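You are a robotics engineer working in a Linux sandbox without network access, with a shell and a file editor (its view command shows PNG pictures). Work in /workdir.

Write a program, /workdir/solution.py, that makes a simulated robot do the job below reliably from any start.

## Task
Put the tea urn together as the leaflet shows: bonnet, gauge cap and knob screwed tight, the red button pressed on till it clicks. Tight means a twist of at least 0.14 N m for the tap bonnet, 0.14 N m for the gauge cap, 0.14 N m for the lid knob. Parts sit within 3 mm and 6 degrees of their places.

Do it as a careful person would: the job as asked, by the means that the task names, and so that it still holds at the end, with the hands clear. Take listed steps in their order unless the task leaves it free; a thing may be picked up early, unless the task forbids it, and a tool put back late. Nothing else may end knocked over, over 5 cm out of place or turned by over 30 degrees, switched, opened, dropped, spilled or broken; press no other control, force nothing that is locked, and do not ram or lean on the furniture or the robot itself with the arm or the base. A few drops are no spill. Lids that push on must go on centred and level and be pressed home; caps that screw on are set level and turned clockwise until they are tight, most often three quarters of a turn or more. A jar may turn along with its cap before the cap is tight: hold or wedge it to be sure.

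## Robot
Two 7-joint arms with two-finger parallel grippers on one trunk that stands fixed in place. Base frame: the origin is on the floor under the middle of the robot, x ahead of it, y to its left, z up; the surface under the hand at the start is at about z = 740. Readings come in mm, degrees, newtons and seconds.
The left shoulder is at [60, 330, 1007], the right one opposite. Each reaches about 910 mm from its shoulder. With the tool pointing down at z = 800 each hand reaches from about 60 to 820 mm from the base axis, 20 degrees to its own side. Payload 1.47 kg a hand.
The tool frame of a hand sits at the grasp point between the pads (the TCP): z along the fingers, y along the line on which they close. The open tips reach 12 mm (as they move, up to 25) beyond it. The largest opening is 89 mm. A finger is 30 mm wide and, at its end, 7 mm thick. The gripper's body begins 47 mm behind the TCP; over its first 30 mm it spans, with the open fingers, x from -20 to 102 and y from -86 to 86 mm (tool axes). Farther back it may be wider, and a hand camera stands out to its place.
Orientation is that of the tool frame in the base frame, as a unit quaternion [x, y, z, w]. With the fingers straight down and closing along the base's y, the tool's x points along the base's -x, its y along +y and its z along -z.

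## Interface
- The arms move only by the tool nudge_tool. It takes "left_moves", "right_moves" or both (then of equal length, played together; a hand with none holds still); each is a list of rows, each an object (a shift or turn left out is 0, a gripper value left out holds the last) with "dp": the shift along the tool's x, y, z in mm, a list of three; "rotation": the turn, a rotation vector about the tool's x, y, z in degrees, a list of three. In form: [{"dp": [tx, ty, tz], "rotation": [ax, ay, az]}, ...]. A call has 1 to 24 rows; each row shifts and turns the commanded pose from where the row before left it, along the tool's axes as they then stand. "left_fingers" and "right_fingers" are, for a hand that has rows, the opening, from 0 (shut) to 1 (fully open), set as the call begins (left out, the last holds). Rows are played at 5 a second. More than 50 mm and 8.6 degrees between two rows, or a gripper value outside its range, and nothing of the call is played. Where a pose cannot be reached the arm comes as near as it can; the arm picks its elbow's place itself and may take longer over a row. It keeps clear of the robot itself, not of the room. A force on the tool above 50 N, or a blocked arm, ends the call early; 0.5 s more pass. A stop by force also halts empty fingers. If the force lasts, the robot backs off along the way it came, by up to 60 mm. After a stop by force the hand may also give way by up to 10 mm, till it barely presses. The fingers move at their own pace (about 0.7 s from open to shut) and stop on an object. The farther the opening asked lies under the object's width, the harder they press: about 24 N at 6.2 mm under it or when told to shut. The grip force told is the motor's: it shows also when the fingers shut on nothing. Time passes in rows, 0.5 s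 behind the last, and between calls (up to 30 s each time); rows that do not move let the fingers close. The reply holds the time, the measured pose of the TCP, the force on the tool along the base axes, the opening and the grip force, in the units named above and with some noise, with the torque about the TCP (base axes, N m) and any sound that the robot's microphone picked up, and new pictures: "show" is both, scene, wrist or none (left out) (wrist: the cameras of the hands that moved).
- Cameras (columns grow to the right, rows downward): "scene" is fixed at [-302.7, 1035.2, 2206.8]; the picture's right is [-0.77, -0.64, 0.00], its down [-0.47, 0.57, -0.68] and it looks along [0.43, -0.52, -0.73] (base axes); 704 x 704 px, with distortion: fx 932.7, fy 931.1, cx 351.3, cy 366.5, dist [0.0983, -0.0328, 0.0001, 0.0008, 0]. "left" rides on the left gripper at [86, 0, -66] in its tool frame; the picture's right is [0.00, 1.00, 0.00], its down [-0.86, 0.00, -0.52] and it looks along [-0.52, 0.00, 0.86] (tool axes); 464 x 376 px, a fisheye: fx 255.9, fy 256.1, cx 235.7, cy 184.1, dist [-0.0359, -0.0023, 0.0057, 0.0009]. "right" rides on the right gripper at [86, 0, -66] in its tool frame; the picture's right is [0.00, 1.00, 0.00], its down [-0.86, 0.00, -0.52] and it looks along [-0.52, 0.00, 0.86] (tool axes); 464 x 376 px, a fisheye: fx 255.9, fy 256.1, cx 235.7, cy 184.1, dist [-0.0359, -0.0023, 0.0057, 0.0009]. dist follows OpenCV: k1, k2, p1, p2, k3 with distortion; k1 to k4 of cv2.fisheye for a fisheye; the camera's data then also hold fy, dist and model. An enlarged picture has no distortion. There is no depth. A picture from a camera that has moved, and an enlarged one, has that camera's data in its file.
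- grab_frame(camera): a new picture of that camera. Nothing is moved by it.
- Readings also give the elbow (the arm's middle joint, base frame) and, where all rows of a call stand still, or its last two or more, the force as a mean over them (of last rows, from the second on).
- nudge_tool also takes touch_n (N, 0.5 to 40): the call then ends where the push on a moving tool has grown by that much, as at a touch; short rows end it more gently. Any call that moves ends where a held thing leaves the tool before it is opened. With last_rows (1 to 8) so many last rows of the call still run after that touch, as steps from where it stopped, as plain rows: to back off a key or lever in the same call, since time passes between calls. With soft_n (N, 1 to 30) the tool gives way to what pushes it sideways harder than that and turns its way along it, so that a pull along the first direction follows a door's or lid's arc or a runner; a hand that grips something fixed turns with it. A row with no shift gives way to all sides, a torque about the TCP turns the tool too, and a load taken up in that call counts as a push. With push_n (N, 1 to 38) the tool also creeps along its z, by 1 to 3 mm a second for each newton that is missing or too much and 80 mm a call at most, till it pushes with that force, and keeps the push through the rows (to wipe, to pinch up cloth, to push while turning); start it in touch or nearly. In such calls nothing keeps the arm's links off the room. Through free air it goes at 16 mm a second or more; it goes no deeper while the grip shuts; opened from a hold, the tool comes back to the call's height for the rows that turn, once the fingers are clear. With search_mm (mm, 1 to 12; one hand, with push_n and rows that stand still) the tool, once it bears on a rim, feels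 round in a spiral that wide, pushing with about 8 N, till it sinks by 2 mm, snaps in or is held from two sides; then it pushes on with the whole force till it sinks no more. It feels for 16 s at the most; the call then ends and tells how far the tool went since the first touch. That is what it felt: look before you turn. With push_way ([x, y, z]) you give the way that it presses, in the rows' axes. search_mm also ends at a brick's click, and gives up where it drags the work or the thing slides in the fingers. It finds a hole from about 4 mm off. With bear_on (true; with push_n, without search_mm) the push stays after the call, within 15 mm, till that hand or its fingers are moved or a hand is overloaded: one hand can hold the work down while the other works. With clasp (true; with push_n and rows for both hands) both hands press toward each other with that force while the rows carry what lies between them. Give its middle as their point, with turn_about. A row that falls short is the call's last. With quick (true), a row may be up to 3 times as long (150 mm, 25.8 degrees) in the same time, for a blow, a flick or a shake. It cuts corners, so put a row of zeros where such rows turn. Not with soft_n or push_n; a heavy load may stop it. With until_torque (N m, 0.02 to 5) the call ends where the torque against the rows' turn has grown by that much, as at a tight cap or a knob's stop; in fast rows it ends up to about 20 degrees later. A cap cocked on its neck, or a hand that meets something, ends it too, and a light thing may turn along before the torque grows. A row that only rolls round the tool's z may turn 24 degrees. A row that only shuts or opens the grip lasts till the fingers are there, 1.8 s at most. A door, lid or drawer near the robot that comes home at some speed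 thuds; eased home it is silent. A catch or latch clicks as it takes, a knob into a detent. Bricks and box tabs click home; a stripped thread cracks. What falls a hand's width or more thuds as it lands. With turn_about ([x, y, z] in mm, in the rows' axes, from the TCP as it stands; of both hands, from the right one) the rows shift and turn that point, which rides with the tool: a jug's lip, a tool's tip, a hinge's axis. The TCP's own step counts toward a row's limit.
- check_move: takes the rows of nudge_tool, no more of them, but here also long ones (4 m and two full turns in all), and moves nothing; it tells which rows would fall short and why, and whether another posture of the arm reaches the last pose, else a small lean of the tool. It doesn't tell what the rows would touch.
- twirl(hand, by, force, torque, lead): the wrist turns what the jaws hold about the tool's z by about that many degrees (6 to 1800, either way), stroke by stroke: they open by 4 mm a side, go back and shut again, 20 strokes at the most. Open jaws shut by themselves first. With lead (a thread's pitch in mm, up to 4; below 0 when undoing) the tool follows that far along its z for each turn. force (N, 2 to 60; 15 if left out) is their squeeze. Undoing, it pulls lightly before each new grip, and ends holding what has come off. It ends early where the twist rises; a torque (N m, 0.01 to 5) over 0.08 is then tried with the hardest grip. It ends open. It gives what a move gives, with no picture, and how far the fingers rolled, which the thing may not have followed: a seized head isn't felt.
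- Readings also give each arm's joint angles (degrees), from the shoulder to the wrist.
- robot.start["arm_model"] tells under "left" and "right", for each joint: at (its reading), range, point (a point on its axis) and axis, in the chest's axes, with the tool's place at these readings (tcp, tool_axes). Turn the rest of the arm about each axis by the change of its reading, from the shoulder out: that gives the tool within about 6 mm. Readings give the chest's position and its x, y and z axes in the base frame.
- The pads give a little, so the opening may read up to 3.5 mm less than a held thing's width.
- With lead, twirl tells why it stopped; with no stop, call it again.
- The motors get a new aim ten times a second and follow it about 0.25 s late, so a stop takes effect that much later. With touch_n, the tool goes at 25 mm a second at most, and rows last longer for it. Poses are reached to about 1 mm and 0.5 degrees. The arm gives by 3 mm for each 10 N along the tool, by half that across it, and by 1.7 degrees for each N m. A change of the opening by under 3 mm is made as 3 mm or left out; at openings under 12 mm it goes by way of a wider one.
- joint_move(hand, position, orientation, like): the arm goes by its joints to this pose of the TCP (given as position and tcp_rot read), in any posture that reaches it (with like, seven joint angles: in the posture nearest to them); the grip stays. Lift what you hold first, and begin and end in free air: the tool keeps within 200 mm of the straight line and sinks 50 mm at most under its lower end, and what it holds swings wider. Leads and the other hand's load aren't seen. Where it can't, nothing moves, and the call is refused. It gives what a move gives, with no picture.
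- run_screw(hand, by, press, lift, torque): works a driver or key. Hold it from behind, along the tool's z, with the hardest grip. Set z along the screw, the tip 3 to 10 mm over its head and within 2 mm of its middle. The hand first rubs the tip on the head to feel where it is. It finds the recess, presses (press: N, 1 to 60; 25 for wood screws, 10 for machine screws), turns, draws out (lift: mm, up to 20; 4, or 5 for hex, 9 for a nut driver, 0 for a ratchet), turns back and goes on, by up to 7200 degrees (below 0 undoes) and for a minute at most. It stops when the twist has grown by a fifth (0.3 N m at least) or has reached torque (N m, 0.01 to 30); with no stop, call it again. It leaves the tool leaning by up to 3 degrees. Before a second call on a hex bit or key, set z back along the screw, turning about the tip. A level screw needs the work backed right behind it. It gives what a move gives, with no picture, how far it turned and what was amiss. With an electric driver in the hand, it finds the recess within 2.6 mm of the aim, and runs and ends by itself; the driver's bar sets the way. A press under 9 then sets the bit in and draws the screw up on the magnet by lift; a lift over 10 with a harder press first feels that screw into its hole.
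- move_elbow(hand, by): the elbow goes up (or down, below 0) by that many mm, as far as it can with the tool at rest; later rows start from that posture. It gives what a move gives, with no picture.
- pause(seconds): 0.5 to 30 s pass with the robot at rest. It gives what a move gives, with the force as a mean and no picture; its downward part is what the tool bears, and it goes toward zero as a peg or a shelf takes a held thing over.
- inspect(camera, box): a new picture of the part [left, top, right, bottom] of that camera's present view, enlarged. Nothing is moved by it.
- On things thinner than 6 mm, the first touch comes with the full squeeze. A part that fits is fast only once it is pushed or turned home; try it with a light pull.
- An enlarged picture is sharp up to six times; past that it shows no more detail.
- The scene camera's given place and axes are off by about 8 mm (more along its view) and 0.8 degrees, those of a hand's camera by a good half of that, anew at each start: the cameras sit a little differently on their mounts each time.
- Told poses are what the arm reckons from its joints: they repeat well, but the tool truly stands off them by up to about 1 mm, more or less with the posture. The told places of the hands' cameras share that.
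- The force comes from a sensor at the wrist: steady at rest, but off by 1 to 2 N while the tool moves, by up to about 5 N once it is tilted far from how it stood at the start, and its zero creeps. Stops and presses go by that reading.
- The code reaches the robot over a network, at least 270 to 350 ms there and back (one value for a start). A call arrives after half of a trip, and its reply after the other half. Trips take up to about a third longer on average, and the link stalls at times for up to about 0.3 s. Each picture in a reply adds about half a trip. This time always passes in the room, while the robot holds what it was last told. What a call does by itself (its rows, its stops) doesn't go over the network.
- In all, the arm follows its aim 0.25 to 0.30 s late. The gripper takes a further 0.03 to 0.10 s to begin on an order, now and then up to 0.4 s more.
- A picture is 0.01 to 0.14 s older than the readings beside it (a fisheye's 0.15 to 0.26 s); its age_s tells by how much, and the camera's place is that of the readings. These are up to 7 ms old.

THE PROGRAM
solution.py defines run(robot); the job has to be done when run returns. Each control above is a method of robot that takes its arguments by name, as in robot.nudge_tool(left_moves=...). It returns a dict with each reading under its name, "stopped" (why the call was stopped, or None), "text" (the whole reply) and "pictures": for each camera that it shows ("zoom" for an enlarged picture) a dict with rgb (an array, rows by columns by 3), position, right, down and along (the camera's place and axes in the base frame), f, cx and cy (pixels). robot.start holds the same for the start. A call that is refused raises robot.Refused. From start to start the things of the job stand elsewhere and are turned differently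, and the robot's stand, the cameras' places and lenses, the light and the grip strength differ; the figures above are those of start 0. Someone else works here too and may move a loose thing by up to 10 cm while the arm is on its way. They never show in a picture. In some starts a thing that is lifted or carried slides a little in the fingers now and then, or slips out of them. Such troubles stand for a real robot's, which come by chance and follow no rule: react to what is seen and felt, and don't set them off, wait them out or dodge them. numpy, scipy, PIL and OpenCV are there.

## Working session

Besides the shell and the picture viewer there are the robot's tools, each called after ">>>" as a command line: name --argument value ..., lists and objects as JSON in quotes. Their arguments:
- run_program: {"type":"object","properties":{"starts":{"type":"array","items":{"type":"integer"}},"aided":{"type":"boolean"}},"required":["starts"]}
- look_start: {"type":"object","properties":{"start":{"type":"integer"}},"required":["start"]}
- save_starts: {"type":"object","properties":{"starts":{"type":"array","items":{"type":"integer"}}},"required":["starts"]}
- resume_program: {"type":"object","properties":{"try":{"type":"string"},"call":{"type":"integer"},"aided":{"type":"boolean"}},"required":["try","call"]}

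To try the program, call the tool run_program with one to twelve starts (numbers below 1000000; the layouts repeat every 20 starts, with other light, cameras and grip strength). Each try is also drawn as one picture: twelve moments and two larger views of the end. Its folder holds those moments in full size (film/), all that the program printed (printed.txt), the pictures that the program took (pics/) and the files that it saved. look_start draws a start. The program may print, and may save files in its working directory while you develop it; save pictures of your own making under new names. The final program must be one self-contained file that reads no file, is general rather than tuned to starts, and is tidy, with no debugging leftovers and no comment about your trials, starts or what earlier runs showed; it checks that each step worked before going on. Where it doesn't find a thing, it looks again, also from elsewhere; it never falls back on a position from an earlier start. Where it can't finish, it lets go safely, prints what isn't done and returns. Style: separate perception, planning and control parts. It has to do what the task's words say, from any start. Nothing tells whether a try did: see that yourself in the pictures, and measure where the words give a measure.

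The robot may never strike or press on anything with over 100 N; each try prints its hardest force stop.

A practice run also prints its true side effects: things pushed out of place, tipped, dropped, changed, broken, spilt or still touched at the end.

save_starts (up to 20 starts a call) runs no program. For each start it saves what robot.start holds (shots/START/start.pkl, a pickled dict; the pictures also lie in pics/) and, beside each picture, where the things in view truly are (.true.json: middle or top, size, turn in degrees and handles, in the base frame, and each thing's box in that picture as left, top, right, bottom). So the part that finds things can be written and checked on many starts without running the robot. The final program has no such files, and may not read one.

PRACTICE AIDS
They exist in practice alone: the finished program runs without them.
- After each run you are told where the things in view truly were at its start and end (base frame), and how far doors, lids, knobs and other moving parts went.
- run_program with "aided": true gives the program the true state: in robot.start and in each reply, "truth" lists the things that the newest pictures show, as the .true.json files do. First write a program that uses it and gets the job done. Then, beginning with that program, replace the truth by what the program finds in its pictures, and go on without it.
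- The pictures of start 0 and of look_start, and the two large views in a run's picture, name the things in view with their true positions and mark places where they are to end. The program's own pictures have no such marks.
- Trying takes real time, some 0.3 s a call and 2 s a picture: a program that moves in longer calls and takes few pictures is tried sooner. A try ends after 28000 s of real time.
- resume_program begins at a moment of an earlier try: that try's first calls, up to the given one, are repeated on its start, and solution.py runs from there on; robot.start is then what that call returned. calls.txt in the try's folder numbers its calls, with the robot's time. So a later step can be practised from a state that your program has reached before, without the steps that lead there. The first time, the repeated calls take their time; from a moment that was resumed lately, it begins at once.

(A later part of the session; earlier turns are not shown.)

```bash
cd /workdir; cat src/30_planning.py
```

```text
# ======================================================================================
# Planning: postures, clearance and grasps
# ======================================================================================

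class Arm:
    """The kinematics of one arm, always with the elbow straight up."""

    def __init__(self, start, side):
        model = start["arm_model"][side]
        chest = shift(*start["chest position"])
        chest[:3, :3] = np.array(start["chest axes"], float).T
        self.sign = 1 if side == "left" else -1
        self.home, self.limits = np.array(model["at"]), np.array(model["range"])
        self.points, self.axes = apply(chest, model["point"]), unit(np.array(model["axis"]) @ chest[:3, :3].T)
        self.tool = shift(*apply(chest, model["tcp"]))
        self.tool[:3, :3] = Rotation.from_matrix(chest[:3, :3] @ np.array(model["tool_axes"]).T).as_matrix()
        self.shoulder = self.points[0]

    def forward(self, joints):
        """The tool's pose, and a point on each joint's axis with that axis."""
        turns = Rotation.from_rotvec(self.axes * np.radians(joints - self.home)[:, None]).as_matrix()
        chain, points, axes = np.eye(4), np.empty((7, 3)), np.empty((7, 3))
        for i, (point, axis, link) in enumerate(zip(self.points, self.axes, turns)):
            points[i], axes[i] = chain[:3, :3] @ point + chain[:3, 3], chain[:3, :3] @ axis
            chain[:3, 3] += chain[:3, :3] @ (point - link @ point)
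            chain[:3, :3] = chain[:3, :3] @ link
        return chain @ self.tool, points, axes

    def bearing(self, point):
        return math.degrees(math.atan2(point[1] - self.shoulder[1], point[0] - self.shoulder[0]))

    def solve(self, pose):
        """Joint angles for this pose of the tool, or None where it is out of reach or near a limit."""
        free = [0, 1, 3, 4, 5, 6]
        joints = np.array([-self.sign * self.bearing(place_of(pose)), 5, 0, 95, 0, 85, 0.0])
        tool, _, axes = self.forward(joints)
        joints[6] = math.degrees(math.atan2(np.cross(tool[:3, 0], pose[:3, 0]) @ axes[6], tool[:3, 0] @ pose[:3, 0]))
        for _ in range(25):
            tool, points, axes = self.forward(joints)
            miss = np.r_[(pose - tool)[:3, 3] / 300, cv2.Rodrigues(pose[:3, :3] @ tool[:3, :3].T)[0].ravel()]
            if norm(miss) < 1e-3:
                joints[6] = wrap(joints[6])
                spare = np.minimum(joints - self.limits[:, 0], self.limits[:, 1] - joints)
                return joints if spare.min() > 4 and joints[3] > 28 else None
            slopes = np.vstack([np.cross(axes, tool[:3, 3] - points).T / 300, axes.T])[:, free]
            step = np.degrees(np.linalg.solve(slopes.T @ slopes + 1e-3 * np.eye(6), slopes.T @ miss))
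            joints[free] += step * min(1.0, 30 / abs(step).max())
        return None

    def forearm(self, joints):
        """Middles of balls, 60 mm in radius, that cover the arm from the elbow to the gripper."""
        tool, points, _ = self.forward(joints)
        corners = points[3], points[5], apply(tool, (0, 0, -235))
        return np.vstack([np.linspace(corners[0], corners[1], 8), np.linspace(corners[1], corners[2], 3)])

    def strain(self, joints):
        """Grows as the arm comes near full stretch or the end of a joint's range."""
        spare = np.minimum(joints - self.limits[:, 0], self.limits[:, 1] - joints)
        return float(np.sum(np.maximum(0, 1 - spare / 30) ** 2) * 10 + max(0.0, 55 - joints[3]) / 2 + abs(joints[4]) / 15)


@dataclass
class Room:
    """What is known to stand where."""
    urn: np.ndarray = None
    fixtures: dict = field(default_factory=dict)   # name: shape and pose
    loose: dict = field(default_factory=dict)      # part: pose
    fitted: list = field(default_factory=list)

    def site(self, part):
        return self.urn @ shift(*part.site)

    def ceiling(self):
        """Above this height the air is free everywhere."""
        return TABLE + 25 + max([270] + [part.site[2] + part.height for part in self.fitted])

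    def things(self, but=None):
        poses = {**self.loose, **{part: self.site(part) for part in self.fitted}}
        parts = [(part.shape, pose) for part, pose in poses.items() if part is not but]
        return parts + list(self.fixtures.values()) + ([] if self.urn is None else [(URN, self.urn)])

    def clearance(self, points, but=None, enough=80.0):
        """How far these points stay from all known things."""
        least = enough
        for shape, pose in self.things(but):
            near = points[np.linalg.norm(points - pose[:3, 3], axis=1) < shape.size + least]
            if len(near):
                least = min(least, shape.distance(apply(inverse(pose), near)).min())
        return least


@dataclass
class Plan:
    """How one hand takes a part and where it holds it at its site."""
    side: str
    in_part: np.ndarray
    grasp: np.ndarray
    release: np.ndarray
    cost: float


def grasp_in_part(part, grip, pitch):
    """The tool's pose in the part's frame. A leaning hand holds it nearer the pads' lower corner."""
    pad = min(12.0, pitch / 2.5)
    height = part.floor + (PAD_HALF_WIDTH - 2 - pad) * math.sin(math.radians(pitch))
    return shift(*grip, height) @ attitude(0, pitch) @ shift(-pad, 0, -tip_reach(part.width))


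def opening_for(part):
    return min(FULL_OPENING, part.width + 20)


def look_height(part):
    """How far above its grasp the hand stops to look at a part."""
    return part.height - part.floor + 22 + 0.6 * part.radius


def pose_cost(arm, room, tool, skin, rises, but=None, margin=4.0):
    """The cost of coming straight down through these heights to a pose, or None if it can't be done."""
    postures = [arm.solve(shift(z=rise) @ tool) for rise in (rises[0], rises[-1])]
    if any(joints is None for joints in postures) or abs(postures[0][6] - postures[1][6]) > 90:
        return None
    points = apply(tool, skin)
    clear = min(room.clearance(points + rise * UP, but, 30.0) for rise in rises)
    clear = min(clear, room.clearance(arm.forearm(postures[0]), but, 90.0) - 60)
    if clear < margin:
        return None
    return max(arm.strain(joints) for joints in postures) + 60 / clear + abs(postures[0][6]) / 60


def cheapest(choices):
    return min((choice for choice in choices if choice[0] is not None), key=lambda choice: choice[0], default=(None, None))


def plan_release(arm, room, part, in_part):
    """The best pose of the tool with the part at its site."""
    skin = hand_shape(part.width + 8).skin(12)
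    skin = skin[skin[:, 2] < -20]
    if part.oblong:
        yaws = [0]
    elif part.site[:2] == TAP:
        yaws = [arm.sign * yaw for yaw in (10, 25, 40)]
    else:
        yaws = range(0, 360, 20)
    tools = [room.site(part) @ turn(z=yaw) @ in_part for yaw in yaws]
    rises = part.drop, (part.drop + part.hover[2]) / 2, part.hover[2]
    return cheapest((pose_cost(arm, room, tool, skin, rises, part, 0.5), tool) for tool in tools)


def plan_pick(arm, room, part, in_part):
    """The best pose of the tool on the part where it waits."""
    skin = hand_shape(opening_for(part)).skin(12)
    skin = skin[skin[:, 2] < -20] if part.stands else skin
    tools = [room.loose[part] @ turn(z=yaw) @ in_part for yaw in range(0, 360, 180 if part.oblong else 20)]
    rises = 0, 25, look_height(part), look_height(part) + 60
    return cheapest((pose_cost(arm, room, tool, skin, rises, part), tool) for tool in tools)


def plan_part(arms, room, part):
    """Ways to bring a part to its site, the best first."""
    plans = []
    for (side, arm), pitch, grip in itertools.product(arms.items(), part.pitches, part.grips):
        beyond = -arm.sign * room.loose[part][1, 3]
        if beyond > 230 or norm(place_of(room.loose[part]) - arm.shoulder) > 950:
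            continue
        in_part = grasp_in_part(part, grip, pitch)
        pick_cost, grasp = plan_pick(arm, room, part, in_part)
        release_cost, release = (None, None) if grasp is None else plan_release(arm, room, part, in_part)
        if release is not None:
            plans.append(Plan(side, in_part, grasp, release, pick_cost + release_cost + pitch / 3 + max(0, beyond) / 15))
    return sorted(plans, key=lambda plan: plan.cost)


def plan_stroke(arm, room, part, tool, axis):
    """The angles, from this pose, between which the hand can turn about a part that it screws on."""
    skin = hand_shape(part.width + 10).skin(12)
    skin = skin[skin[:, 2] < -20]

    def limit(step):
        angle, joints = 0, arm.solve(tool)
        while joints is not None and abs(angle) < 330:
            pose = shift(z=-part.thread) @ about(axis, turn(z=angle + step)) @ tool
            ahead = arm.solve(pose)
            if ahead is None or abs(ahead - joints).max() > 20 or abs(ahead[6]) > max(165, abs(joints[6])):
                break
            if room.clearance(apply(pose, skin), part, 10.0) < 3:
                break
            angle, joints = angle + step, ahead
        return angle

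    return limit(5), limit(-5)


def foot_pose(facing, point, height, fulcrum=None):
    """A part's pose with its foot at this height over a point: upright, or on the line to a fulcrum."""
    pose = shift(*point[:2], TABLE + height) @ turn(z=facing)
    if fulcrum is None:
        return pose
    lean = turn(*np.degrees(np.cross(UP, unit(fulcrum - point))))
    return about(point, lean) @ pose


def descent(first, last, marks):
    """Heights on the way down: in short steps near the marks, where a touch is likely."""
    heights = [first]
    while heights[-1] > last:
        near = any(-3 < heights[-1] - mark < 8 for mark in marks)
        heights.append(max(last, heights[-1] - (1.0 if near else 4.0)))
    return heights


# Where to try when a part comes down on an edge. Pictures are least sure along x, the way to the camera.
PECKS = [(0, 0), (1, 0), (-1, 0), (0.5, 0.9), (-0.5, -0.9), (2, 0), (-2, 0), (-0.5, 0.9), (0.5, -0.9),
         (1.5, 0.9), (-1.5, -0.9), (1.5, -0.9), (-1.5, 0.9), (0, 1.8), (0, -1.8)]


def way_up(arm, room, pose, body):
    """Two poses: straight up from this one as far as needed or possible, and the nearest one above the ceiling."""
    need = max(0.0, room.ceiling() - apply(pose, body)[:, 2].min())
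    risen = next((trial for trial in (shift(z=rise) @ pose for rise in spaced(need, 0, 25))
                  if arm.solve(trial) is not None), pose)
    outward = unit((place_of(pose) - arm.shoulder) * (1, 1, 0))
    for inward in range(0, 301, 30):
        top = shift(*(need * UP - inward * outward)) @ pose
        if arm.solve(top) is not None:
            return risen, top
    return None


def way_across(arm, room, first, last, body, depth=0):
    """Joint moves between two poses above the ceiling, with stops where one move would stray."""
    start, end = arm.solve(first), arm.solve(last)
    poses = [arm.forward(joints)[0] for joints in np.linspace(start, end, 9)]
    sag = room.ceiling() - min(apply(pose, body)[:, 2].min() for pose in poses)
    if depth < 2 and (sag > 10 or norm((poses[4] - blend(first, last, 0.5))[:3, 3]) > 120):
        halfway = way_up(arm, room, poses[4], body)
        if halfway:
            return (way_across(arm, room, first, halfway[1], body, depth + 1)
                    + way_across(arm, room, halfway[1], last, body, depth + 1))
    return [(last, end)]


def plan_route(arm, room, here, goal, body):
    """Stops on the way to a goal: each a pose, with joint angles unless it is reached on a straight line."""
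    up, down = way_up(arm, room, here, body), way_up(arm, room, goal, body)
    if up is None or down is None:
        return None
    stops = [(here, None), (up[0], None), (up[1], None), *way_across(arm, room, up[1], down[1], body),
             (down[0], None), (goal, None)]
    return [stop for before, stop in zip(stops, stops[1:]) if mismatch(before[0], stop[0]) > 0.1
            or stop[1] is not None and mismatch(here, goal) > 0.1]
```

```bash
cd /workdir; cat src/40_control.py src/45_grip.py src/50_job.py
```

```text
# ======================================================================================
# Control: one hand with its camera
# ======================================================================================

class Trouble(Exception):
    """A step did not work out; the text says what was seen or felt."""


class Hand:
    """Moves one arm and keeps its latest readings."""

    def __init__(self, robot, side):
        self.robot, self.side, self.arm = robot, side, Arm(robot.start, side)
        self.read(robot.start)
        self.aim = self.pose
        self.mount = np.eye(4)
        self.lens = View(robot.start["pictures"][side], self.pose, self.mount)
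        self.camera = inverse(self.pose) @ self.lens.told

    def read(self, reply):
        def reading(name):
            return np.array(reply[f"{self.side}_{name}"], float)

        self.pose = shift(*reading("position"))
        self.pose[:3, :3] = Rotation.from_quat(reading("tcp_rot")).as_matrix()
        self.force, self.moment, self.joints = reading("contact_force"), reading("moment"), reading("joint angles")
        self.gap, self.squeeze = float(reading("finger_gap")), float(reading("finger_force"))
        self.stopped, self.text = reply["stopped"], reply["text"]

    def call(self, control, **arguments):
        try:
            return getattr(self.robot, control)(**arguments)
        except self.robot.Refused as refusal:
            raise Trouble(f"the robot refused {control}: {refusal}") from refusal

    def play(self, poses, opening=None, **options):
        """Goes through the poses, a row each. Tells whether something stopped it."""
        if opening is not None:
            options[f"{self.side}_fingers"] = float(np.clip(opening / FULL_OPENING, 0, 1))
        for first in range(0, len(poses), 24):
            path = [self.aim, *poses[first:first + 24]]
            steps = [inverse(before) @ after for before, after in zip(path, path[1:])]
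            rows = [{"dp": place_of(step).tolist(), "rotation": rotation_of(step).tolist()} for step in steps]
            self.read(self.call("nudge_tool", **{f"{self.side}_moves": rows}, **options))
            self.aim = path[-1]
            if self.stopped:
                between = [blend(*pair, share) for pair in zip(path, path[1:]) for share in np.linspace(0, 1, 11)]
                self.aim = min(between, key=lambda pose: mismatch(pose, self.pose))
            if mismatch(self.aim, self.pose) > 1.8 + 0.4 * norm(self.force):
                self.aim = self.pose
            if self.stopped:
                return True
        return False

    def glide(self, poses, opening=None, **options):
        """Goes through poses at which nothing should be in the way."""
        if self.play(poses, opening, **options):
            raise Trouble(f"the {self.side} hand was stopped: {self.stopped}")

    def move(self, target, step=45.0, opening=None):
        """Goes straight through free air."""
        for _ in range(3):
            self.glide(line(self.aim, target, step), opening)
            if mismatch(target, self.aim) < 0.1:
                return
        raise Trouble(f"the {self.side} hand can't reach its pose")

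    def feel(self, target, force=3.0, step=1.0):
        """Creeps towards a pose. Tells whether it touched something on the way."""
        return self.play(line(self.aim, target, step), touch_n=force)

    def swing(self, target, joints):
        self.read(self.call("joint_move", hand=self.side, position=place_of(target).tolist(), like=joints.tolist(),
                            orientation=Rotation.from_matrix(target[:3, :3]).as_quat().tolist()))
        self.aim = self.pose if self.stopped else target
        if self.stopped:
            raise Trouble(f"the {self.side} arm was stopped: {self.stopped}")

    def set_fingers(self, opening):
        self.play([self.aim], opening)

    def twist(self, axis):
        """The torque that works against a clockwise turn about the upright through this point."""
        return float((self.moment + np.cross((place_of(self.pose) - axis) / 1000, self.force))[2])

    def rest(self, seconds=0.5):
        self.read(self.call("pause", seconds=seconds))

    def frame(self):
        return self.view(self.call("grab_frame", camera=self.side), self.side)

    def close_up(self, points, margin=8):
        """An enlarged picture around these points."""
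        pixels = self.lens.pixels(apply(inverse(self.pose @ self.camera @ self.mount), points))
        size = np.array(self.lens.rgb.shape[1::-1])
        low, high = np.clip(pixels.min(axis=0), 0, size), np.clip(pixels.max(axis=0), 0, size)
        half = np.clip((high - low).max() / 2 + margin, 58, size.min() / 2 - 1)
        middle = np.clip((low + high) / 2, half, size - half)
        box = [float(value) for value in (*(middle - half), *(middle + half))]
        return self.view(self.call("inspect", camera=self.side, box=box), "zoom")

    def view(self, reply, name):
        if f"{self.side}_position" in reply:
            self.read(reply)
        return View(reply["pictures"][name], self.pose, self.mount, [(hand_shape(self.gap), self.pose)])

    def travel(self, room, goal, load=None, opening=None):
        """Goes up, across at a safe height and down again to the goal."""
        route = plan_route(self.arm, room, self.aim, goal, self.body(load))
        if route is None:
            raise Trouble(f"the {self.side} hand has no free way")
        for index, (pose, joints) in enumerate(route):
            if joints is None:
                self.move(pose, opening=opening if index == len(route) - 1 else None)
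            else:
                self.swing(pose, joints)
        if opening is not None and abs(self.gap - opening) > 3:
            self.set_fingers(opening)

    def body(self, load=None):
        """Points all over the hand and what it holds, in the tool frame."""
        skin = hand_shape(self.gap).skin(20)
        return skin if load is None else np.vstack([skin, load])


class Grip:
    """A hand that holds a part, and what it can do with it."""

    LEAD = 2.0     # mm for each turn of a thread
    PRESS = 1.4    # mm by which the hand aims lower than it can go, to bear on the part
    TIGHT = 0.21   # N m, with a margin over what is asked

    def __init__(self, hand, room, part, held):
        self.hand, self.room, self.part, self.held = hand, room, part, held

    @property
    def pose(self):
        return self.hand.pose @ self.held

    @property
    def foot(self):
        return self.pose[2, 3] - TABLE

    def tool_for(self, pose):
        return pose @ inverse(self.held)

    def pass_gate(self, facing, point, fulcrum, end):
        """Lowers the part through a gate to this height. Where it meets an edge, it tries beside it."""
        part, hand, level = self.part, self.hand, point[2] - TABLE
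        for peck in PECKS:
            aim = point + apply(turn(z=facing), (*peck, 0))
            heights = descent(level + 3, end, (level, part.rest))
            path = [self.tool_for(foot_pose(facing, aim, height, fulcrum)) for height in heights]
            touched = hand.play(line(hand.aim, path[0], 4) + path[1:], touch_n=3.0)
            log('   gate', level, peck, touched, place_of(inverse(self.room.urn) @ self.pose), hand.force)
            if self.foot < level - min(4.0, (level - part.rest) / 2):
                return aim
            hand.move(shift(z=level + 3 - self.foot) @ hand.aim)
        raise Trouble(f"the {part.name} doesn't go down: it meets something {self.foot - 3:.0f} mm above the table")

    def lower(self, facing, points):
        """Lowers the part through all its gates, which lie at these points, until it rests."""
        part, last = self.part, None
        ends = [gate.level + 3 for gate in part.gates[1:]] + [part.rest - (0 if part.drop else 6)]
        for point, end in zip(points, ends):
            last = self.pass_gate(facing, point, last if last is not None and last[2] - point[2] > 60 else None, end)

    def slide_home(self):
        """Slides the pan along its rails to their end."""
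        hand, way = self.hand, self.room.urn[:3, 0]
        hand.feel(shift(*(14 * way + 0.5 * UP)) @ hand.aim, 3.0)
        log('   slid', place_of(inverse(self.room.urn) @ self.pose), hand.force)
        hand.move(shift(*(-1.0 * way)) @ hand.aim)

    def press(self, force):
        """Presses the part down. Tells whether that made it snap in."""
        hand, start = self.hand, self.hand.aim
        hand.feel(shift(z=-3 - force / 3) @ start, force, 0.5)
        log('   pressed', self.foot, hand.force, 'snap' in hand.text)
        heard = any(sound in hand.text for sound in ("snap", "click"))
        hand.play([hand.pose])
        return heard

    def screw(self):
        """Turns the part clockwise, stroke by stroke, until it is tight."""
        hand, part = self.hand, self.part
        axis, base = place_of(self.pose), hand.aim
        first, last = plan_stroke(hand.arm, self.room, part, base, axis)
        log('   window', first, last)
        loose = 360 * (part.thread - 1.3) / self.LEAD if tilt_of(base) > 175 else 0.0
        angle, sunk, turned = 0.0, 0.0, 0.0

        def tool(at, depth):
            return shift(z=-depth) @ about(axis, turn(z=at)) @ base

        while turned < 2000:
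            start, height, idle = angle, hand.pose[2, 3], hand.twist(axis)

            def helix(angles):
                return [tool(at, sunk + self.PRESS + self.LEAD * (start - at) / 360) for at in angles]

            for _ in range(4):
                brisk = np.clip(start - loose + turned, last, angle)
                stopped = hand.play(helix([*spaced(angle, brisk, 18)[1:], *spaced(brisk, last, 8.4)[1:]]),
                                    until_torque=0.13, quick=bool(brisk < angle))
                angle = min(spaced(angle, last, 0.5), key=lambda at: mismatch(tool(at, sunk), hand.aim))
                log('   stroke', stopped, angle, turned + start - angle, 'z', hand.pose[2, 3] - height, 'tw %.3f %.3f' % (idle, hand.twist(axis)), hand.force)
                for _ in range(5 if stopped or hand.twist(axis) - idle > 0.1 else 0):
                    angle -= 3
                    hand.play(helix([angle + 1.5, angle]))
                    log('   step', angle, 'tw %.3f' % (hand.twist(axis) - idle), hand.force)
                    if hand.twist(axis) - idle > self.TIGHT:
                        hand.play([hand.pose])
                        return
                if angle < last + 5:
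                    break
            turned += start - angle
            sunk = min(sunk + height - hand.pose[2, 3], part.thread)
            hand.glide([tool(at, sunk) for at in (angle, *spaced(angle, first, 24))], part.width + 9, quick=True)
            angle = first
            hand.set_fingers(0)
            log('   regrip', hand.gap, 'sunk %.2f' % sunk, hand.force)
            if abs(hand.gap - part.width) > 3:
                raise Trouble(f"the fingers closed to {hand.gap} mm on the {part.name}")
        raise Trouble(f"the {part.name} doesn't get tight")


# ======================================================================================
# The job
# ======================================================================================

class Job:
    def __init__(self, robot):
        self.hands = {side: Hand(robot, side) for side in ("left", "right")}
        self.arms = {side: hand.arm for side, hand in self.hands.items()}
        self.room = Room()
        for side, arm in self.arms.items():
            self.room.fixtures[side] = Shape([Tube(75, 0, 340)]), shift(*arm.shoulder[:2], TABLE)

    def park(self, hand):
        hand.travel(self.room, shift(290, 520 * hand.arm.sign, 1110) @ attitude(90 * hand.arm.sign))

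    def call_on(self, side):
        """The hand of this side, with the other one out of its way."""
        for hand in self.hands.values():
            if hand.side != side:
                self.park(hand)
        return self.hands[side]

    def calibrate(self, hand):
        views = []
        for ahead, yaw in (-90, 0), (-20, 0), (0, 90), (0, 180):
            pose = self.room.urn @ shift(ahead, ahead / 3, 345) @ attitude(yaw * hand.arm.sign)
            hand.travel(self.room, pose)
            views.append(hand.frame())
        hand.mount, self.room.urn, support = calibrate(views, self.room.urn)
        log('cal', place_of(hand.mount), rotation_of(hand.mount), place_of(self.room.urn), yaw_of(self.room.urn), support)

    def locate(self, hand, part):
        view = hand.frame()
        pose, support = refine([view], part.shape, true_pose(part), (2, 2, 0, 0, 0, 3 * part.oblong))
        return pose

    def pick(self, part):
        for _ in range(3):
            plan = plan_part(self.arms, self.room, part)[0]
            log('plan', part.name, plan.side, 'pitch %.0f' % (180 - tilt_of(plan.grasp)), 'yaw %.0f -> %.0f' % (wrap(yaw_of(plan.grasp) + 180), wrap(yaw_of(plan.release) + 180)), plan.cost)
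            hand = self.call_on(plan.side)
            hand.travel(self.room, shift(z=look_height(part)) @ plan.grasp, opening=opening_for(part))
            expected, seen = self.room.loose[part], self.locate(hand, part)
            seen = seen @ turn(z=180 * round(wrap(yaw_of(expected) - yaw_of(seen)) / 180) if part.oblong else yaw_of(expected) - yaw_of(seen))
            self.room.loose[part] = seen
            if mismatch(expected, seen) < 12:
                break
        grasp = seen @ inverse(expected) @ plan.grasp
        above = shift(z=part.height - part.floor + 10) @ grasp
        if hand.play(line(hand.aim, above, 5) + line(above, grasp, 4), touch_n=4.0):
            raise Trouble(f"the fingers met something beside the {part.name}")
        hand.set_fingers(0)
        log('   gap', hand.gap, hand.force)
        if not -4 < hand.gap - part.width < 2:
            raise Trouble(f"the fingers closed to {hand.gap} mm on the {part.name}")
        held = inverse(hand.pose) @ grasp @ inverse(plan.in_part)
        held[1, 3] = inverse(plan.in_part)[1, 3]
        del self.room.loose[part]
        return Grip(hand, self.room, part, held), plan

    def line_up(self, grip, facing):
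        """Holds the part over its site and looks at both. Gives the points where it will meet its gates."""
        hand, part, urn = grip.hand, grip.part, self.room.urn
        hover = grip.tool_for(shift(*(place_of(self.room.site(part)) + part.hover)) @ turn(z=facing))
        away = unit((place_of(hover @ grip.held) - apply(hover, CAMERA_PLACE)) * (1, 1, 0))
        hover = shift(*(part.aside * away)) @ hover
        hand.travel(self.room, shift(*part.entry) @ hover, apply(grip.held, part.skin))
        if part.oblong:
            hand.move(hover, 20)
        gates = [(gate, urn @ shift(*gate.place)) for gate in part.gates]
        edges = [apply(pose, gate.shape.outline(UP * 500)[:, :3]) for gate, pose in gates]
        view = hand.close_up(np.vstack([apply(grip.pose, part.skin), *edges]))
        pivot = apply(inverse(grip.held), (0, 0, 15))
        pose, support = refine([view], part.shape, grip.pose, (0.7, 0.3, 1.5, 0.7, 1, 1.0 * part.oblong + 1.0 * (pivot[1] ** 2 > 100)), pivot)
        grip.held = inverse(hand.pose) @ pose
        view.blockers += [(part.shape, pose), (URN, urn)] + [(other.shape, self.room.site(other)) for other in self.room.fitted if other.site != part.gates[0].place]
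        points = []
        for gate, expected in gates:
            seen, support = refine([view], gate.shape, expected, (1.5, 1.5, 0, 0, 0, 0))
            points.append(apply(urn, (*part.site[:2], gate.level)) + place_of(seen) - place_of(expected))
        return points

    def fit(self, part):
        grip, plan = self.pick(part)
        hand, site = grip.hand, self.room.site(part)
        facing = yaw_of(site if part.oblong else plan.release @ grip.held)
        points = self.line_up(grip, facing)
        if part is DRIP_PAN:
            points[0] -= 8 * site[:3, 0]
        over = grip.tool_for(foot_pose(facing, points[0], site[2, 3] - TABLE + part.hover[2]))
        hand.move(over, 20)
        hand.move(grip.tool_for(foot_pose(facing, points[0], min(grip.foot, part.gates[0].level + 8))), 15)
        grip.lower(facing, points)
        if part is DRIP_PAN:
            grip.slide_home()
        if part is TAP_BUTTON:
            grip.press(16)
        if part is URN_LID:
            grip.press(8)
        if part.thread:
            grip.screw()
        hand.set_fingers(part.width + 8)
        hand.move(shift(z=over[2, 3] - hand.aim[2, 3]) @ hand.aim, 15)
        view = hand.close_up(apply(site, part.skin))
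        view.blockers += self.room.things()
        log('TRUTH', place_of(inverse(self.room.urn) @ true_pose(part)), TR[0].truth[part.name]['foot_top_z'], TR[0].truth[part.name]['tilt'])
        refine([view], part.shape, site, (1.5, 1.5, 3, 0, 0, 2 * part.oblong))
        self.room.fitted.append(part)
        if part.oblong:
            hand.move(shift(*(part.hover * (1, 1, 0) + part.entry)) @ hand.aim, 20)
```

```bash
cd /workdir; cat exp/dev.py exp/m3.py /tmp/last.py tools/dev.sh tools/mock.py tools/lg.sh; cat tools/surv.py tools/ftest.py tools/plantest.py; ls runs exp tools
```

```text
# ---------------- development wrapper (never part of the final file) ----------------
import pickle, base64, time, os, traceback
np.set_printoptions(precision=2, suppress=True, linewidth=170)
LOG = open('log.txt', 'w')
def log(*a): print(*a, file=LOG, flush=True)
class Tracer:
    def __init__(s, robot, start=None, n=0):
        s.robot, s.Refused, s.n, s.truth = robot, robot.Refused, n, {}
        s.start = dict(robot.start)
        if start:
            for k in ('arm_model', 'pictures'): s.start[k] = start[k]
            s.first = start
        else: s.first = robot.start
        s.note(robot.start)
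    def note(s, r):
        t = r.get('truth') or []
        for x in (t['things'] if isinstance(t, dict) else t): s.truth[x['name']] = x
    def __getattr__(s, name):
        def f(**k):
            s.n += 1
            try: r = getattr(s.robot, name)(**k)
            except s.robot.Refused as e:
                log('#%d' % s.n, name, 'REFUSED', e); raise
            s.note(r)
            side = k.get('hand') or k.get('camera') or ('left' if 'left_moves' in k else 'right' if 'right_moves' in k else getattr(s, 'side', 'left'))
            s.side = side if side != 'scene' else s.side
            if name in ('inspect', 'grab_frame', 'check_move'): log('#%d' % s.n, name, side, r['text'][:300] if name == 'check_move' else '')
            else:
                g = lambda q: np.array(r[side + '_' + q])
                o = {a: (np.round(b, 2).tolist() if not isinstance(b, (str, bool)) else b) for a, b in k.items() if not a.endswith('_moves') and a not in ('position', 'orientation', 'like', 'hand')}
                snd = [x for x in r['text'].replace('\n', ' ').split('. ') if any(w in x.lower() for w in ('sound', 'click', 'thud', 'crack', 'microphone', 'felt', 'short'))]
                R = Rotation.from_quat(g('tcp_rot')).as_matrix()
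                log('#%d %.0fs' % (s.n, r['clock']), name[:5], side[0], len(k.get(side + '_moves', [])), o or '', 'p', g('position'), 'yaw %.1f' % wrap(yaw_of(R) + 180), 'f', g('contact_force'), 'm', g('moment'), 'gap', g('finger_gap'), g('finger_force'), ('STOP ' + str(r['stopped'])[8:].replace('the commanded pose now lies on the row', '').replace('the force on the tool changed by as much as was asked', 'touch')[:90]) if r['stopped'] else '')
                odd = [x for x in r['text'].split('\n') if not x.startswith(('left', 'right', 'chest', 'clock', 'stopped'))]
                if odd: log('    TEXT', odd)
            return r
        return f
TR = [None]
def draw(view, shape, pose, tag):
    k = 1.5; im = cv2.resize(np.sqrt(view.rgb[:, :, ::-1] * 255.).astype(np.uint8), None, fx=k, fy=k)
    for u in view.project(apply(pose, view.edge_points(shape, pose)[:, :3])): cv2.circle(im, tuple((((u + .5) * k - .5) * 16).astype(int)), 14, (0, 0, 255), -1, 16, 4)
    cv2.imwrite('fit_%03d_%s.jpg' % (TR[0].n, tag), im)
_refine = refine; _count = [0]
def refine(views, shape, pose, spread, *a, **k):
    out, sup = _refine(views, shape, pose, spread, *a, **k); d = inverse(pose) @ out; _count[0] += 1
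    log('   fit', _count[0], 'at', place_of(out), 'd', place_of(d), rotation_of(d), 'sup %.2f' % sup)
    if len(views) <= 2:
        draw(views[0], shape, out, str(_count[0]))
        pickle.dump(([dict(v.__dict__, image=None, rgb=None, blockers=[p for _, p in v.blockers]) for v in views], pose, out, spread), open('fit_%03d_%d.pkl' % (TR[0].n, _count[0]), 'wb'))
    return out, sup
def snapshot(job, tag):
    named = lambda d: {p.name: v for p, v in d.items()}
    first = {'arm_model': TR[0].first['arm_model'], 'pictures': {k: dict(v, rgb=np.zeros((376, 464, 3), np.uint8)) for k, v in TR[0].first['pictures'].items() if k != 'scene'}}
    st = dict(n=TR[0].n, start=first, urn=job.room.urn, loose=named(job.room.loose), fitted=[p.name for p in job.room.fitted], truth=TR[0].truth,
              hands={k: (h.mount, h.camera) for k, h in job.hands.items()}, extra=getattr(job, 'extra', None), free=getattr(job.room, 'free', None))
    import zlib; open('state_%03d_%s.b64' % (TR[0].n, tag.replace(' ', '_')), 'wb').write(base64.b64encode(zlib.compress(pickle.dumps(st))))
    log('=== state', TR[0].n, tag, 'cpu %.0f' % time.process_time())
def restore(robot):
    import zlib; st = pickle.loads(zlib.decompress(base64.b64decode(STATE)))
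    TR[0] = Tracer(robot, st['start'], st['n']); TR[0].truth = {**st['truth'], **TR[0].truth}
    job = Job(TR[0]); by = {p.name: p for p in PARTS}
    job.room.urn = st['urn']; job.room.loose = {by[k]: v for k, v in st['loose'].items()}; job.room.fitted = [by[k] for k in st['fitted']]
    job.room.free = st.get('free')
    for k, h in job.hands.items(): h.mount, h.camera = st['hands'][k]; h.camera[:3, 3] = CAMERA_PLACE
    return job
def true_pose(part):
    t = TR[0].truth[part.name]; return shift(*t['centre'][:2], 740 + part.stands) @ turn(z=t['yaw'] + 90)
def peek(job, point, half=60, tag=''):
    c = TR[0].first['pictures'].get('scene') or SCENE
    if c is None: return
    X = np.array([(np.array(point) - c['position']) @ np.array(c[k]) for k in ('right', 'down', 'along')]); u = X[:2] / X[2]; u = u * (1 + c['dist'][0] * (u @ u)) * c['f'] + [c['cx'], c['cy']]
    h = half * c['f'] / X[2]; u = np.clip(u, h, 704 - h)
    TR[0].inspect(camera='scene', box=[float(a) for a in (*(u - h), *(u + h))])

SCENE = None
def run(robot):
    job = restore(robot)
    for part in PARTS:
        if part in job.room.fitted or part.name in SKIP: continue
        snapshot(job, part.name)
        try: job.fit(part)
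        except Exception:
            log(traceback.format_exc()); break
        if part.name == LAST: break
    snapshot(job, 'end')
LAST='x'; SKIP=['tap bonnet','red tap button','gauge tube','gauge cap']
#!/bin/bash
# dev.sh main.py [state.b64]
cd /workdir; cat src/[0-9]*.py exp/dev.py > solution.py
[ -n "$2" ] && echo "STATE='$(cat $2)'" >> solution.py
cat $1 >> solution.py; python3 -m py_compile solution.py; date
"""dry run of solution.py with a kinematic fake robot: mock.py START"""
import sys,os,time; sys.path.insert(0,'/workdir/tools')
from common import *
import runpy
from scipy.spatial.transform import Rotation as Ro
S=int(sys.argv[1]); os.makedirs(f'/tmp/mock{S}',exist_ok=True); os.chdir(f'/tmp/mock{S}')
for f in glob.glob('*'): os.remove(f)
G={'__name__':'sol'}; exec(compile(open('/workdir/solution.py').read(),'/workdir/solution.py','exec'),G)
class Robot:
    class Refused(Exception): pass
    def __init__(s):
        s.start=pickle.load(open(f'/workdir/shots/{S}/start.pkl','rb')); T={}
        for c in ('scene','left','right'):
            for t in json.load(open(f'/workdir/shots/{S}/pics/000_{c}.true.json'))['things']: T[t['name']]=t
        s.start['truth']=list(T.values()); s.r=dict(s.start); s.P={}; s.C={}; s.t=0
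        for k in ('left','right'):
            P=G['shift'](*s.r[k+'_position']); P[:3,:3]=Ro.from_quat(s.r[k+'_tcp_rot']).as_matrix(); s.P[k]=P
            s.C[k]=np.linalg.inv(P)@G['View'](s.start['pictures'][k],P,np.eye(4)).told
    def reply(s,**k):
        for h,P in s.P.items(): s.r[h+'_position']=P[:3,3].round(1); s.r[h+'_tcp_rot']=Ro.from_matrix(P[:3,:3]).as_quat().round(3)
        return dict(s.r,clock=s.t,**k)
    def nudge_tool(s,**k):
        for h in s.P:
            rows=k.get(h+'_moves',[]); assert len(rows)<=24
            for r in rows:
                q=3 if k.get("quick") else 1; assert np.linalg.norm(r["dp"])<=50*q and np.linalg.norm(r["rotation"])<=8.6*q,r
                s.P[h]=s.P[h]@G['nudge']([*r['dp'],*r['rotation']]); s.t+=.2
            if h+'_fingers' in k: s.r[h+'_finger_gap']=k[h+'_fingers']*88.8 or max(1.9,s.r[h+'_finger_gap']-20)
        s.t+=.9; return s.reply()
    def joint_move(s,hand,position,orientation,like):
        s.P[hand]=G['shift'](*position); s.P[hand][:3,:3]=Ro.from_quat(orientation).as_matrix(); s.t+=4; return s.reply()
    def pause(s,seconds): return s.reply()
    def pic(s,c):
        if c=='scene': return s.start['pictures'][c]
        C=s.P[c]@s.C[c]; return dict(s.start['pictures'][c],rgb=np.full((376,464,3),90,np.uint8),position=C[:3,3],right=C[:3,0],down=C[:3,1],along=C[:3,2])
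    def grab_frame(s,camera): return s.reply(pictures={camera:s.pic(camera)})
    def inspect(s,camera,box): return s.reply(pictures={'zoom':s.pic(camera)})
R=Robot(); G['run'](R); print('mock done',R.t,'cpu',time.process_time())
#!/bin/bash
# lg.sh run [from to]: short log
d=$(ls -d /workdir/runs/$1* | head -1)
if [ -z "$2" ]; then grep -vE '^#[0-9]+ [0-9]+s .*[0-9] *$|^#[0-9]+ (inspect|grab)|^   cam' $d/log.txt | cut -c1-210 | tr -s ' '
else awk -v a=$2 -v b=$3 '/^#[0-9]+/{n=substr($1,2)+0} n>=a&&n<=b' $d/log.txt | cut -c1-230 | tr -s ' '; fi
exec(open('/workdir/tools/off.py').read())
CAMR=np.array([[0,1,0],[-.857,0,-.515],[-.515,0,.857]]).T; CAMR=Rotation.from_matrix(CAMR).as_matrix()
def truth(s):
    T={}
    for c in ('scene','left','right'):
        for t in json.load(open(f'/workdir/shots/{s%20}/pics/000_{c}.true.json'))['things']: T[t['name']]=t
    return T
def loadview(f,gap=88.8):
    c=load(f); C=shift(*c['position']); C[:3,:3]=Rotation.from_matrix(np.stack([c[k] for k in ('right','down','along')],1)).as_matrix()
    M=shift(*CAMERA_PLACE); M[:3,:3]=CAMR; tool=C@inverse(M)
    v=View(c,tool,np.eye(4),[(hand_shape(gap),tool)]); v.file=f; return v
def runviews(d):
    return {s:[loadview(f[:-5]) for f in sorted(glob.glob(f'{d}/pics/*_{s}.json'))[1:9]] for s in ('left','right')}
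exec(open('/workdir/tools/surv.py').read())
for d in sys.argv[1:]:
    s=int(d.split('start')[-1]); T=truth(s); V=runviews(d); U=shift(*(np.array(T['tea urn']['centre'][:2])+[50,18]),740); line_=[]
    for side,vs in V.items():
        u0,sc=find_rim(vs[:4],(250,-350),(850,350),4)
        m,u,sup=calibrate(vs[4:],u0); print(s,side,'%.2f'%sc,place_of(m),rotation_of(m),(place_of(u)-place_of(U))[:2],'%.2f %.2f'%(yaw_of(u),sup))
        for v in vs: v.pose=v.told@m; v.blockers.append((URN,u))
    t=time.time(); C=Chart(V['left']+V['right'],(100,-760),(940,720),1.5)
    F=find_parts(C,PARTS)
    for p,(q,sc) in F.items():
        c=np.array(T[p.name]['centre'][:2]) if p.name in T else None
        r,_=rate_spots(C,p); r=r.copy()
        for o,(qq,_) in F.items(): cv2.circle(r,(int((qq[0,3]-C.x[0])/C.step),int((qq[1,3]-C.y[0])/C.step)),12,0,-1)
        line_.append('%s %.2f/%.2f %s'%(p.name.split()[-1],sc,r.max(),'?' if c is None else '%.0f'%norm(place_of(q)[:2]-c)))
    print('   ',' | '.join(line_),'%.0fs'%(time.time()-t),flush=True)
    cv2.imwrite(f'/tmp/bare{s}.png',(C.bare.T[::-1,::-1]*255).astype(np.uint8))
import sys,time; sys.path.insert(0,'/workdir/tools')
from common import *
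for f in ('00_geometry','10_models','30_planning'): exec(open(f'/workdir/src/{f}.py').read())
def truth(s):
    T={}
    for c in ('scene','left','right'):
        for t in json.load(open(f'/workdir/shots/{s}/pics/000_{c}.true.json'))['things']: T[t['name']]=t
    return T
for s in map(int,sys.argv[1:]):
    st=pickle.load(open(f'/workdir/shots/{s}/start.pkl','rb')); T=truth(s)
    arms={k:Arm(st,k) for k in ('left','right')}; room=Room(shift(*(np.array(T['tea urn']['centre'][:2])+[50,18]),740))
    for k,a in arms.items(): room.fixtures[k]=(Shape([Tube(75,0,340)]),shift(*a.shoulder[:2],740))
    room.fixtures['leaf']=(Shape([Block((-80,80),(-200,200),(0,100)),Block((-40,80),(-200,200),(0,266))]),room.urn@shift(300,268))
    for p in PARTS:
        if p.name in T: t=T[p.name]; room.loose[p]=shift(*t['centre'][:2],740+p.stands)@turn(z=t['yaw']+90)
    out=[];t0=time.time()
    for p in PARTS:
        if p not in room.loose: out.append(p.name.split()[-1]+':?'); continue
        pl=plan_part(arms,room,p)
        out.append(p.name.split()[-1]+':'+('NONE%s'%place_of(room.loose[p])[:2] if not pl else '%s%.0f/%.0f'%(pl[0].side[0],180-tilt_of(pl[0].grasp),pl[0].cost)))
        del room.loose[p]; room.fitted[p]=room.site(p)
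    print(s,' '.join(out),'%.0fs'%(time.time()-t0),flush=True)
exp:
dev.py
e1.py
e2.py
e3.py
e4.py
e5.py
eng0.py
kin0.py
lib0.py
m1.py
m2.py
m3.py
percep_a.py
sc12.py
t1.py
t2.py

runs:
002_start1
003_start0
004_start12
005_start12
006_start12
007_start12
008_start0
008_start12
009_start12
010_start12
011_start12
012_start12
013_start12
014_start12
015_start12

tools:
common.py
dev.sh
dims.py
dims2.py
ftest.py
lg.sh
m1.py
m2.py
mk.sh
mock.py
mont.py
off.py
plantest.py
surv.py
survey.py
```

View /workdir/start0/pics/000_scene.png

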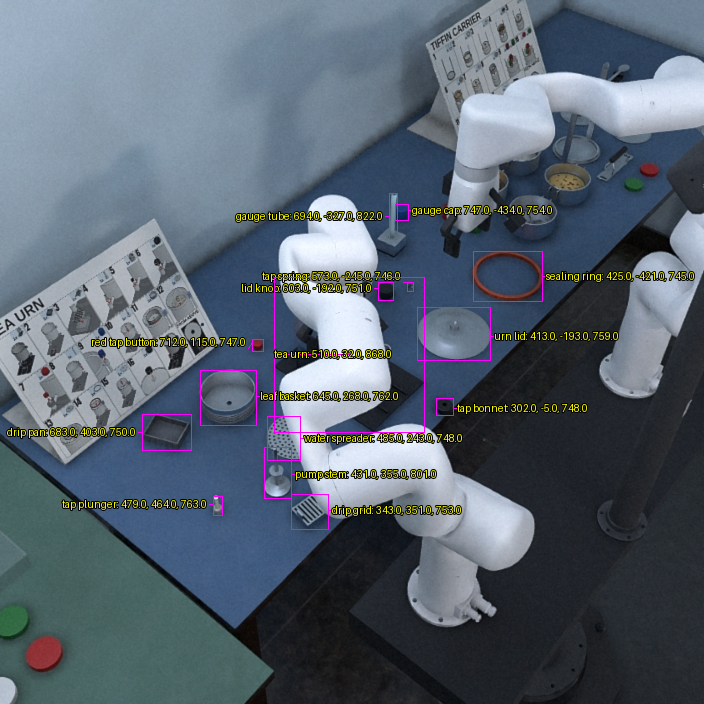

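```bash
cd /workdir; tools/lg.sh 014 | grep -E 'gate|fit |plan|gap [0-9]|pressed|TRUTH|TEXT|window' | grep -v '^#' | head -70; cat runs/015_start12/printed.txt | tail -30 | cut -c1-250; grep -il "someone" runs/*/*.txt
```

```text
plan tap bonnet right pitch 18 yaw -140 -> -25 15.762394017856717
 fit 1 at [ 244.72 -218.99 740. ] d [-0.6 -0.83 0. ] [0. 0. 0.] sup 0.64
 gap 33.2 [-0.1 -0.3 0. ]
 fit 2 at [320.76 -49.99 915.68] d [0.48 0.21 0.68] [-0.01 -0.63 0. ] sup 0.84
 fit 3 at [320.28 -49.91 862. ] d [0.58 0.6 0. ] [0. 0. 0.] sup 1.00
 fit 4 at [460.7 -49.81 740. ] d [1. 0.03 0. ] [0. 0. 0.] sup 0.80
 gate 156.0 (0, 0) False [-139.25 0.61 147.77] [ 0. -0.6 -0.1]
 gate 145.0 (0, 0) True [-138.85 -0.09 144.87] [ 0.3 -0.4 -0.2]
 gate 145.0 (1, 0) True [-137.76 -0.59 145.07] [ 0.1 -0.3 0.5]
 gate 145.0 (-1, 0) True [-139.92 0.27 142.17] [-1.4 -1.1 0.4]
 window 60 -40
TRUTH [-139.7 0.51 0. ] [876.0, 892.0] 0
 fit 5 at [319.01 -50.13 876.66] d [-0.69 0.38 0.66] [0. 0. 0.] sup 0.65
plan red tap button right pitch 10 yaw 163 -> -10 10.588943350206314
 fit 6 at [ 439.79 -416.83 740. ] d [-0.52 -0.68 0. ] [0. 0. 0.] sup 0.50
 gap 22.0 [-0.2 0.1 -0.1]
 fit 7 at [319.23 -50.6 924.44] d [0.02 0.22 0.44] [ 0.21 -0.14 -0. ] sup 0.67
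 fit 8 at [320.52 -49.94 862. ] d [0.82 0.57 0. ] [0. 0. 0.] sup 1.00
 gate 168.0 (0, 0) True [-139.46 1.2 160.64] [-0.9 -0.2 0.8]
 TEXT ['heard: snap']
 pressed 158.74125897101544 [-4.5 -3.3 13.2] True
TRUTH [-139.69 1.51 0. ] [899.0, 913.0] 0
 fit 9 at [318.95 -49.6 899.22] d [-0.74 0.92 0.22] [0. 0. 0.] sup 0.96
plan gauge tube right pitch 0 yaw -180 -> -160 4.125972795543577
 fit 10 at [ 583.42 -374.34 745. ] d [-1.58 -0.34 0. ] [0. 0. 0.] sup 0.63
 gap 12.0 [-0.3 0.1 0.1]
 fit 11 at [ 459.71 -160.71 1009.12] d [ 0.53 0.7 -1.18] [ 0.15 -0.29 0. ] sup 0.82
 fit 12 at [458.72 -51.08 740. ] d [-0.98 -1.23 0. ] [0. 0. 0.] sup 0.95
 fit 13 at [457.89 -51.53 740. ] d [-1.82 -1.68 0. ] [0. 0. 0.] sup 1.00
 gate 256.0 (0, 0) False [ -0.44 -110.89 128.12] [ 0. 0.1 -0.1]
 gate 125.0 (0, 0) False [ -1.8 -111.75 119.12] [-0.2 -0.1 0. ]
TRUTH [ -0.23 -110.16 5. ] [856.0, 1011.0] 0
 fit 14 at [ 459.92 -160.92 856.69] d [-0.31 -1.07 0.69] [0. 0. 0.] sup 0.60
plan gauge cap right pitch 0 yaw -166 -> -160 4.073159276994726
 fit 15 at [ 651.49 -200.45 740. ] d [0.03 0.67 0. ] [0. 0. 0.] sup 0.81
 gap 30.0 [-0.1 -0.3 -0.1]
 fit 16 at [ 459.89 -160.03 1013.93] d [0.34 0.35 0.23] [ 0.09 -0.17 -0. ] sup 0.51
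 fit 17 at [458.79 -50.19 740. ] d [-0.91 -0.34 0. ] [0. 0. 0.] sup 0.87
 gate 256.0 (0, 0) True [ -0.76 -109.95 256.53] [-0.1 -0.1 0.4]
 gate 256.0 (1, 0) True [ -1.86 -110.54 256.43] [-0.2 -0.3 0.6]
 gate 256.0 (-1, 0) True [ 0.24 -110.25 254.23] [-0.1 0. 0.3]
 window 165 -160
 TEXT ['stops so far: 1, the hardest at 50 N']
```

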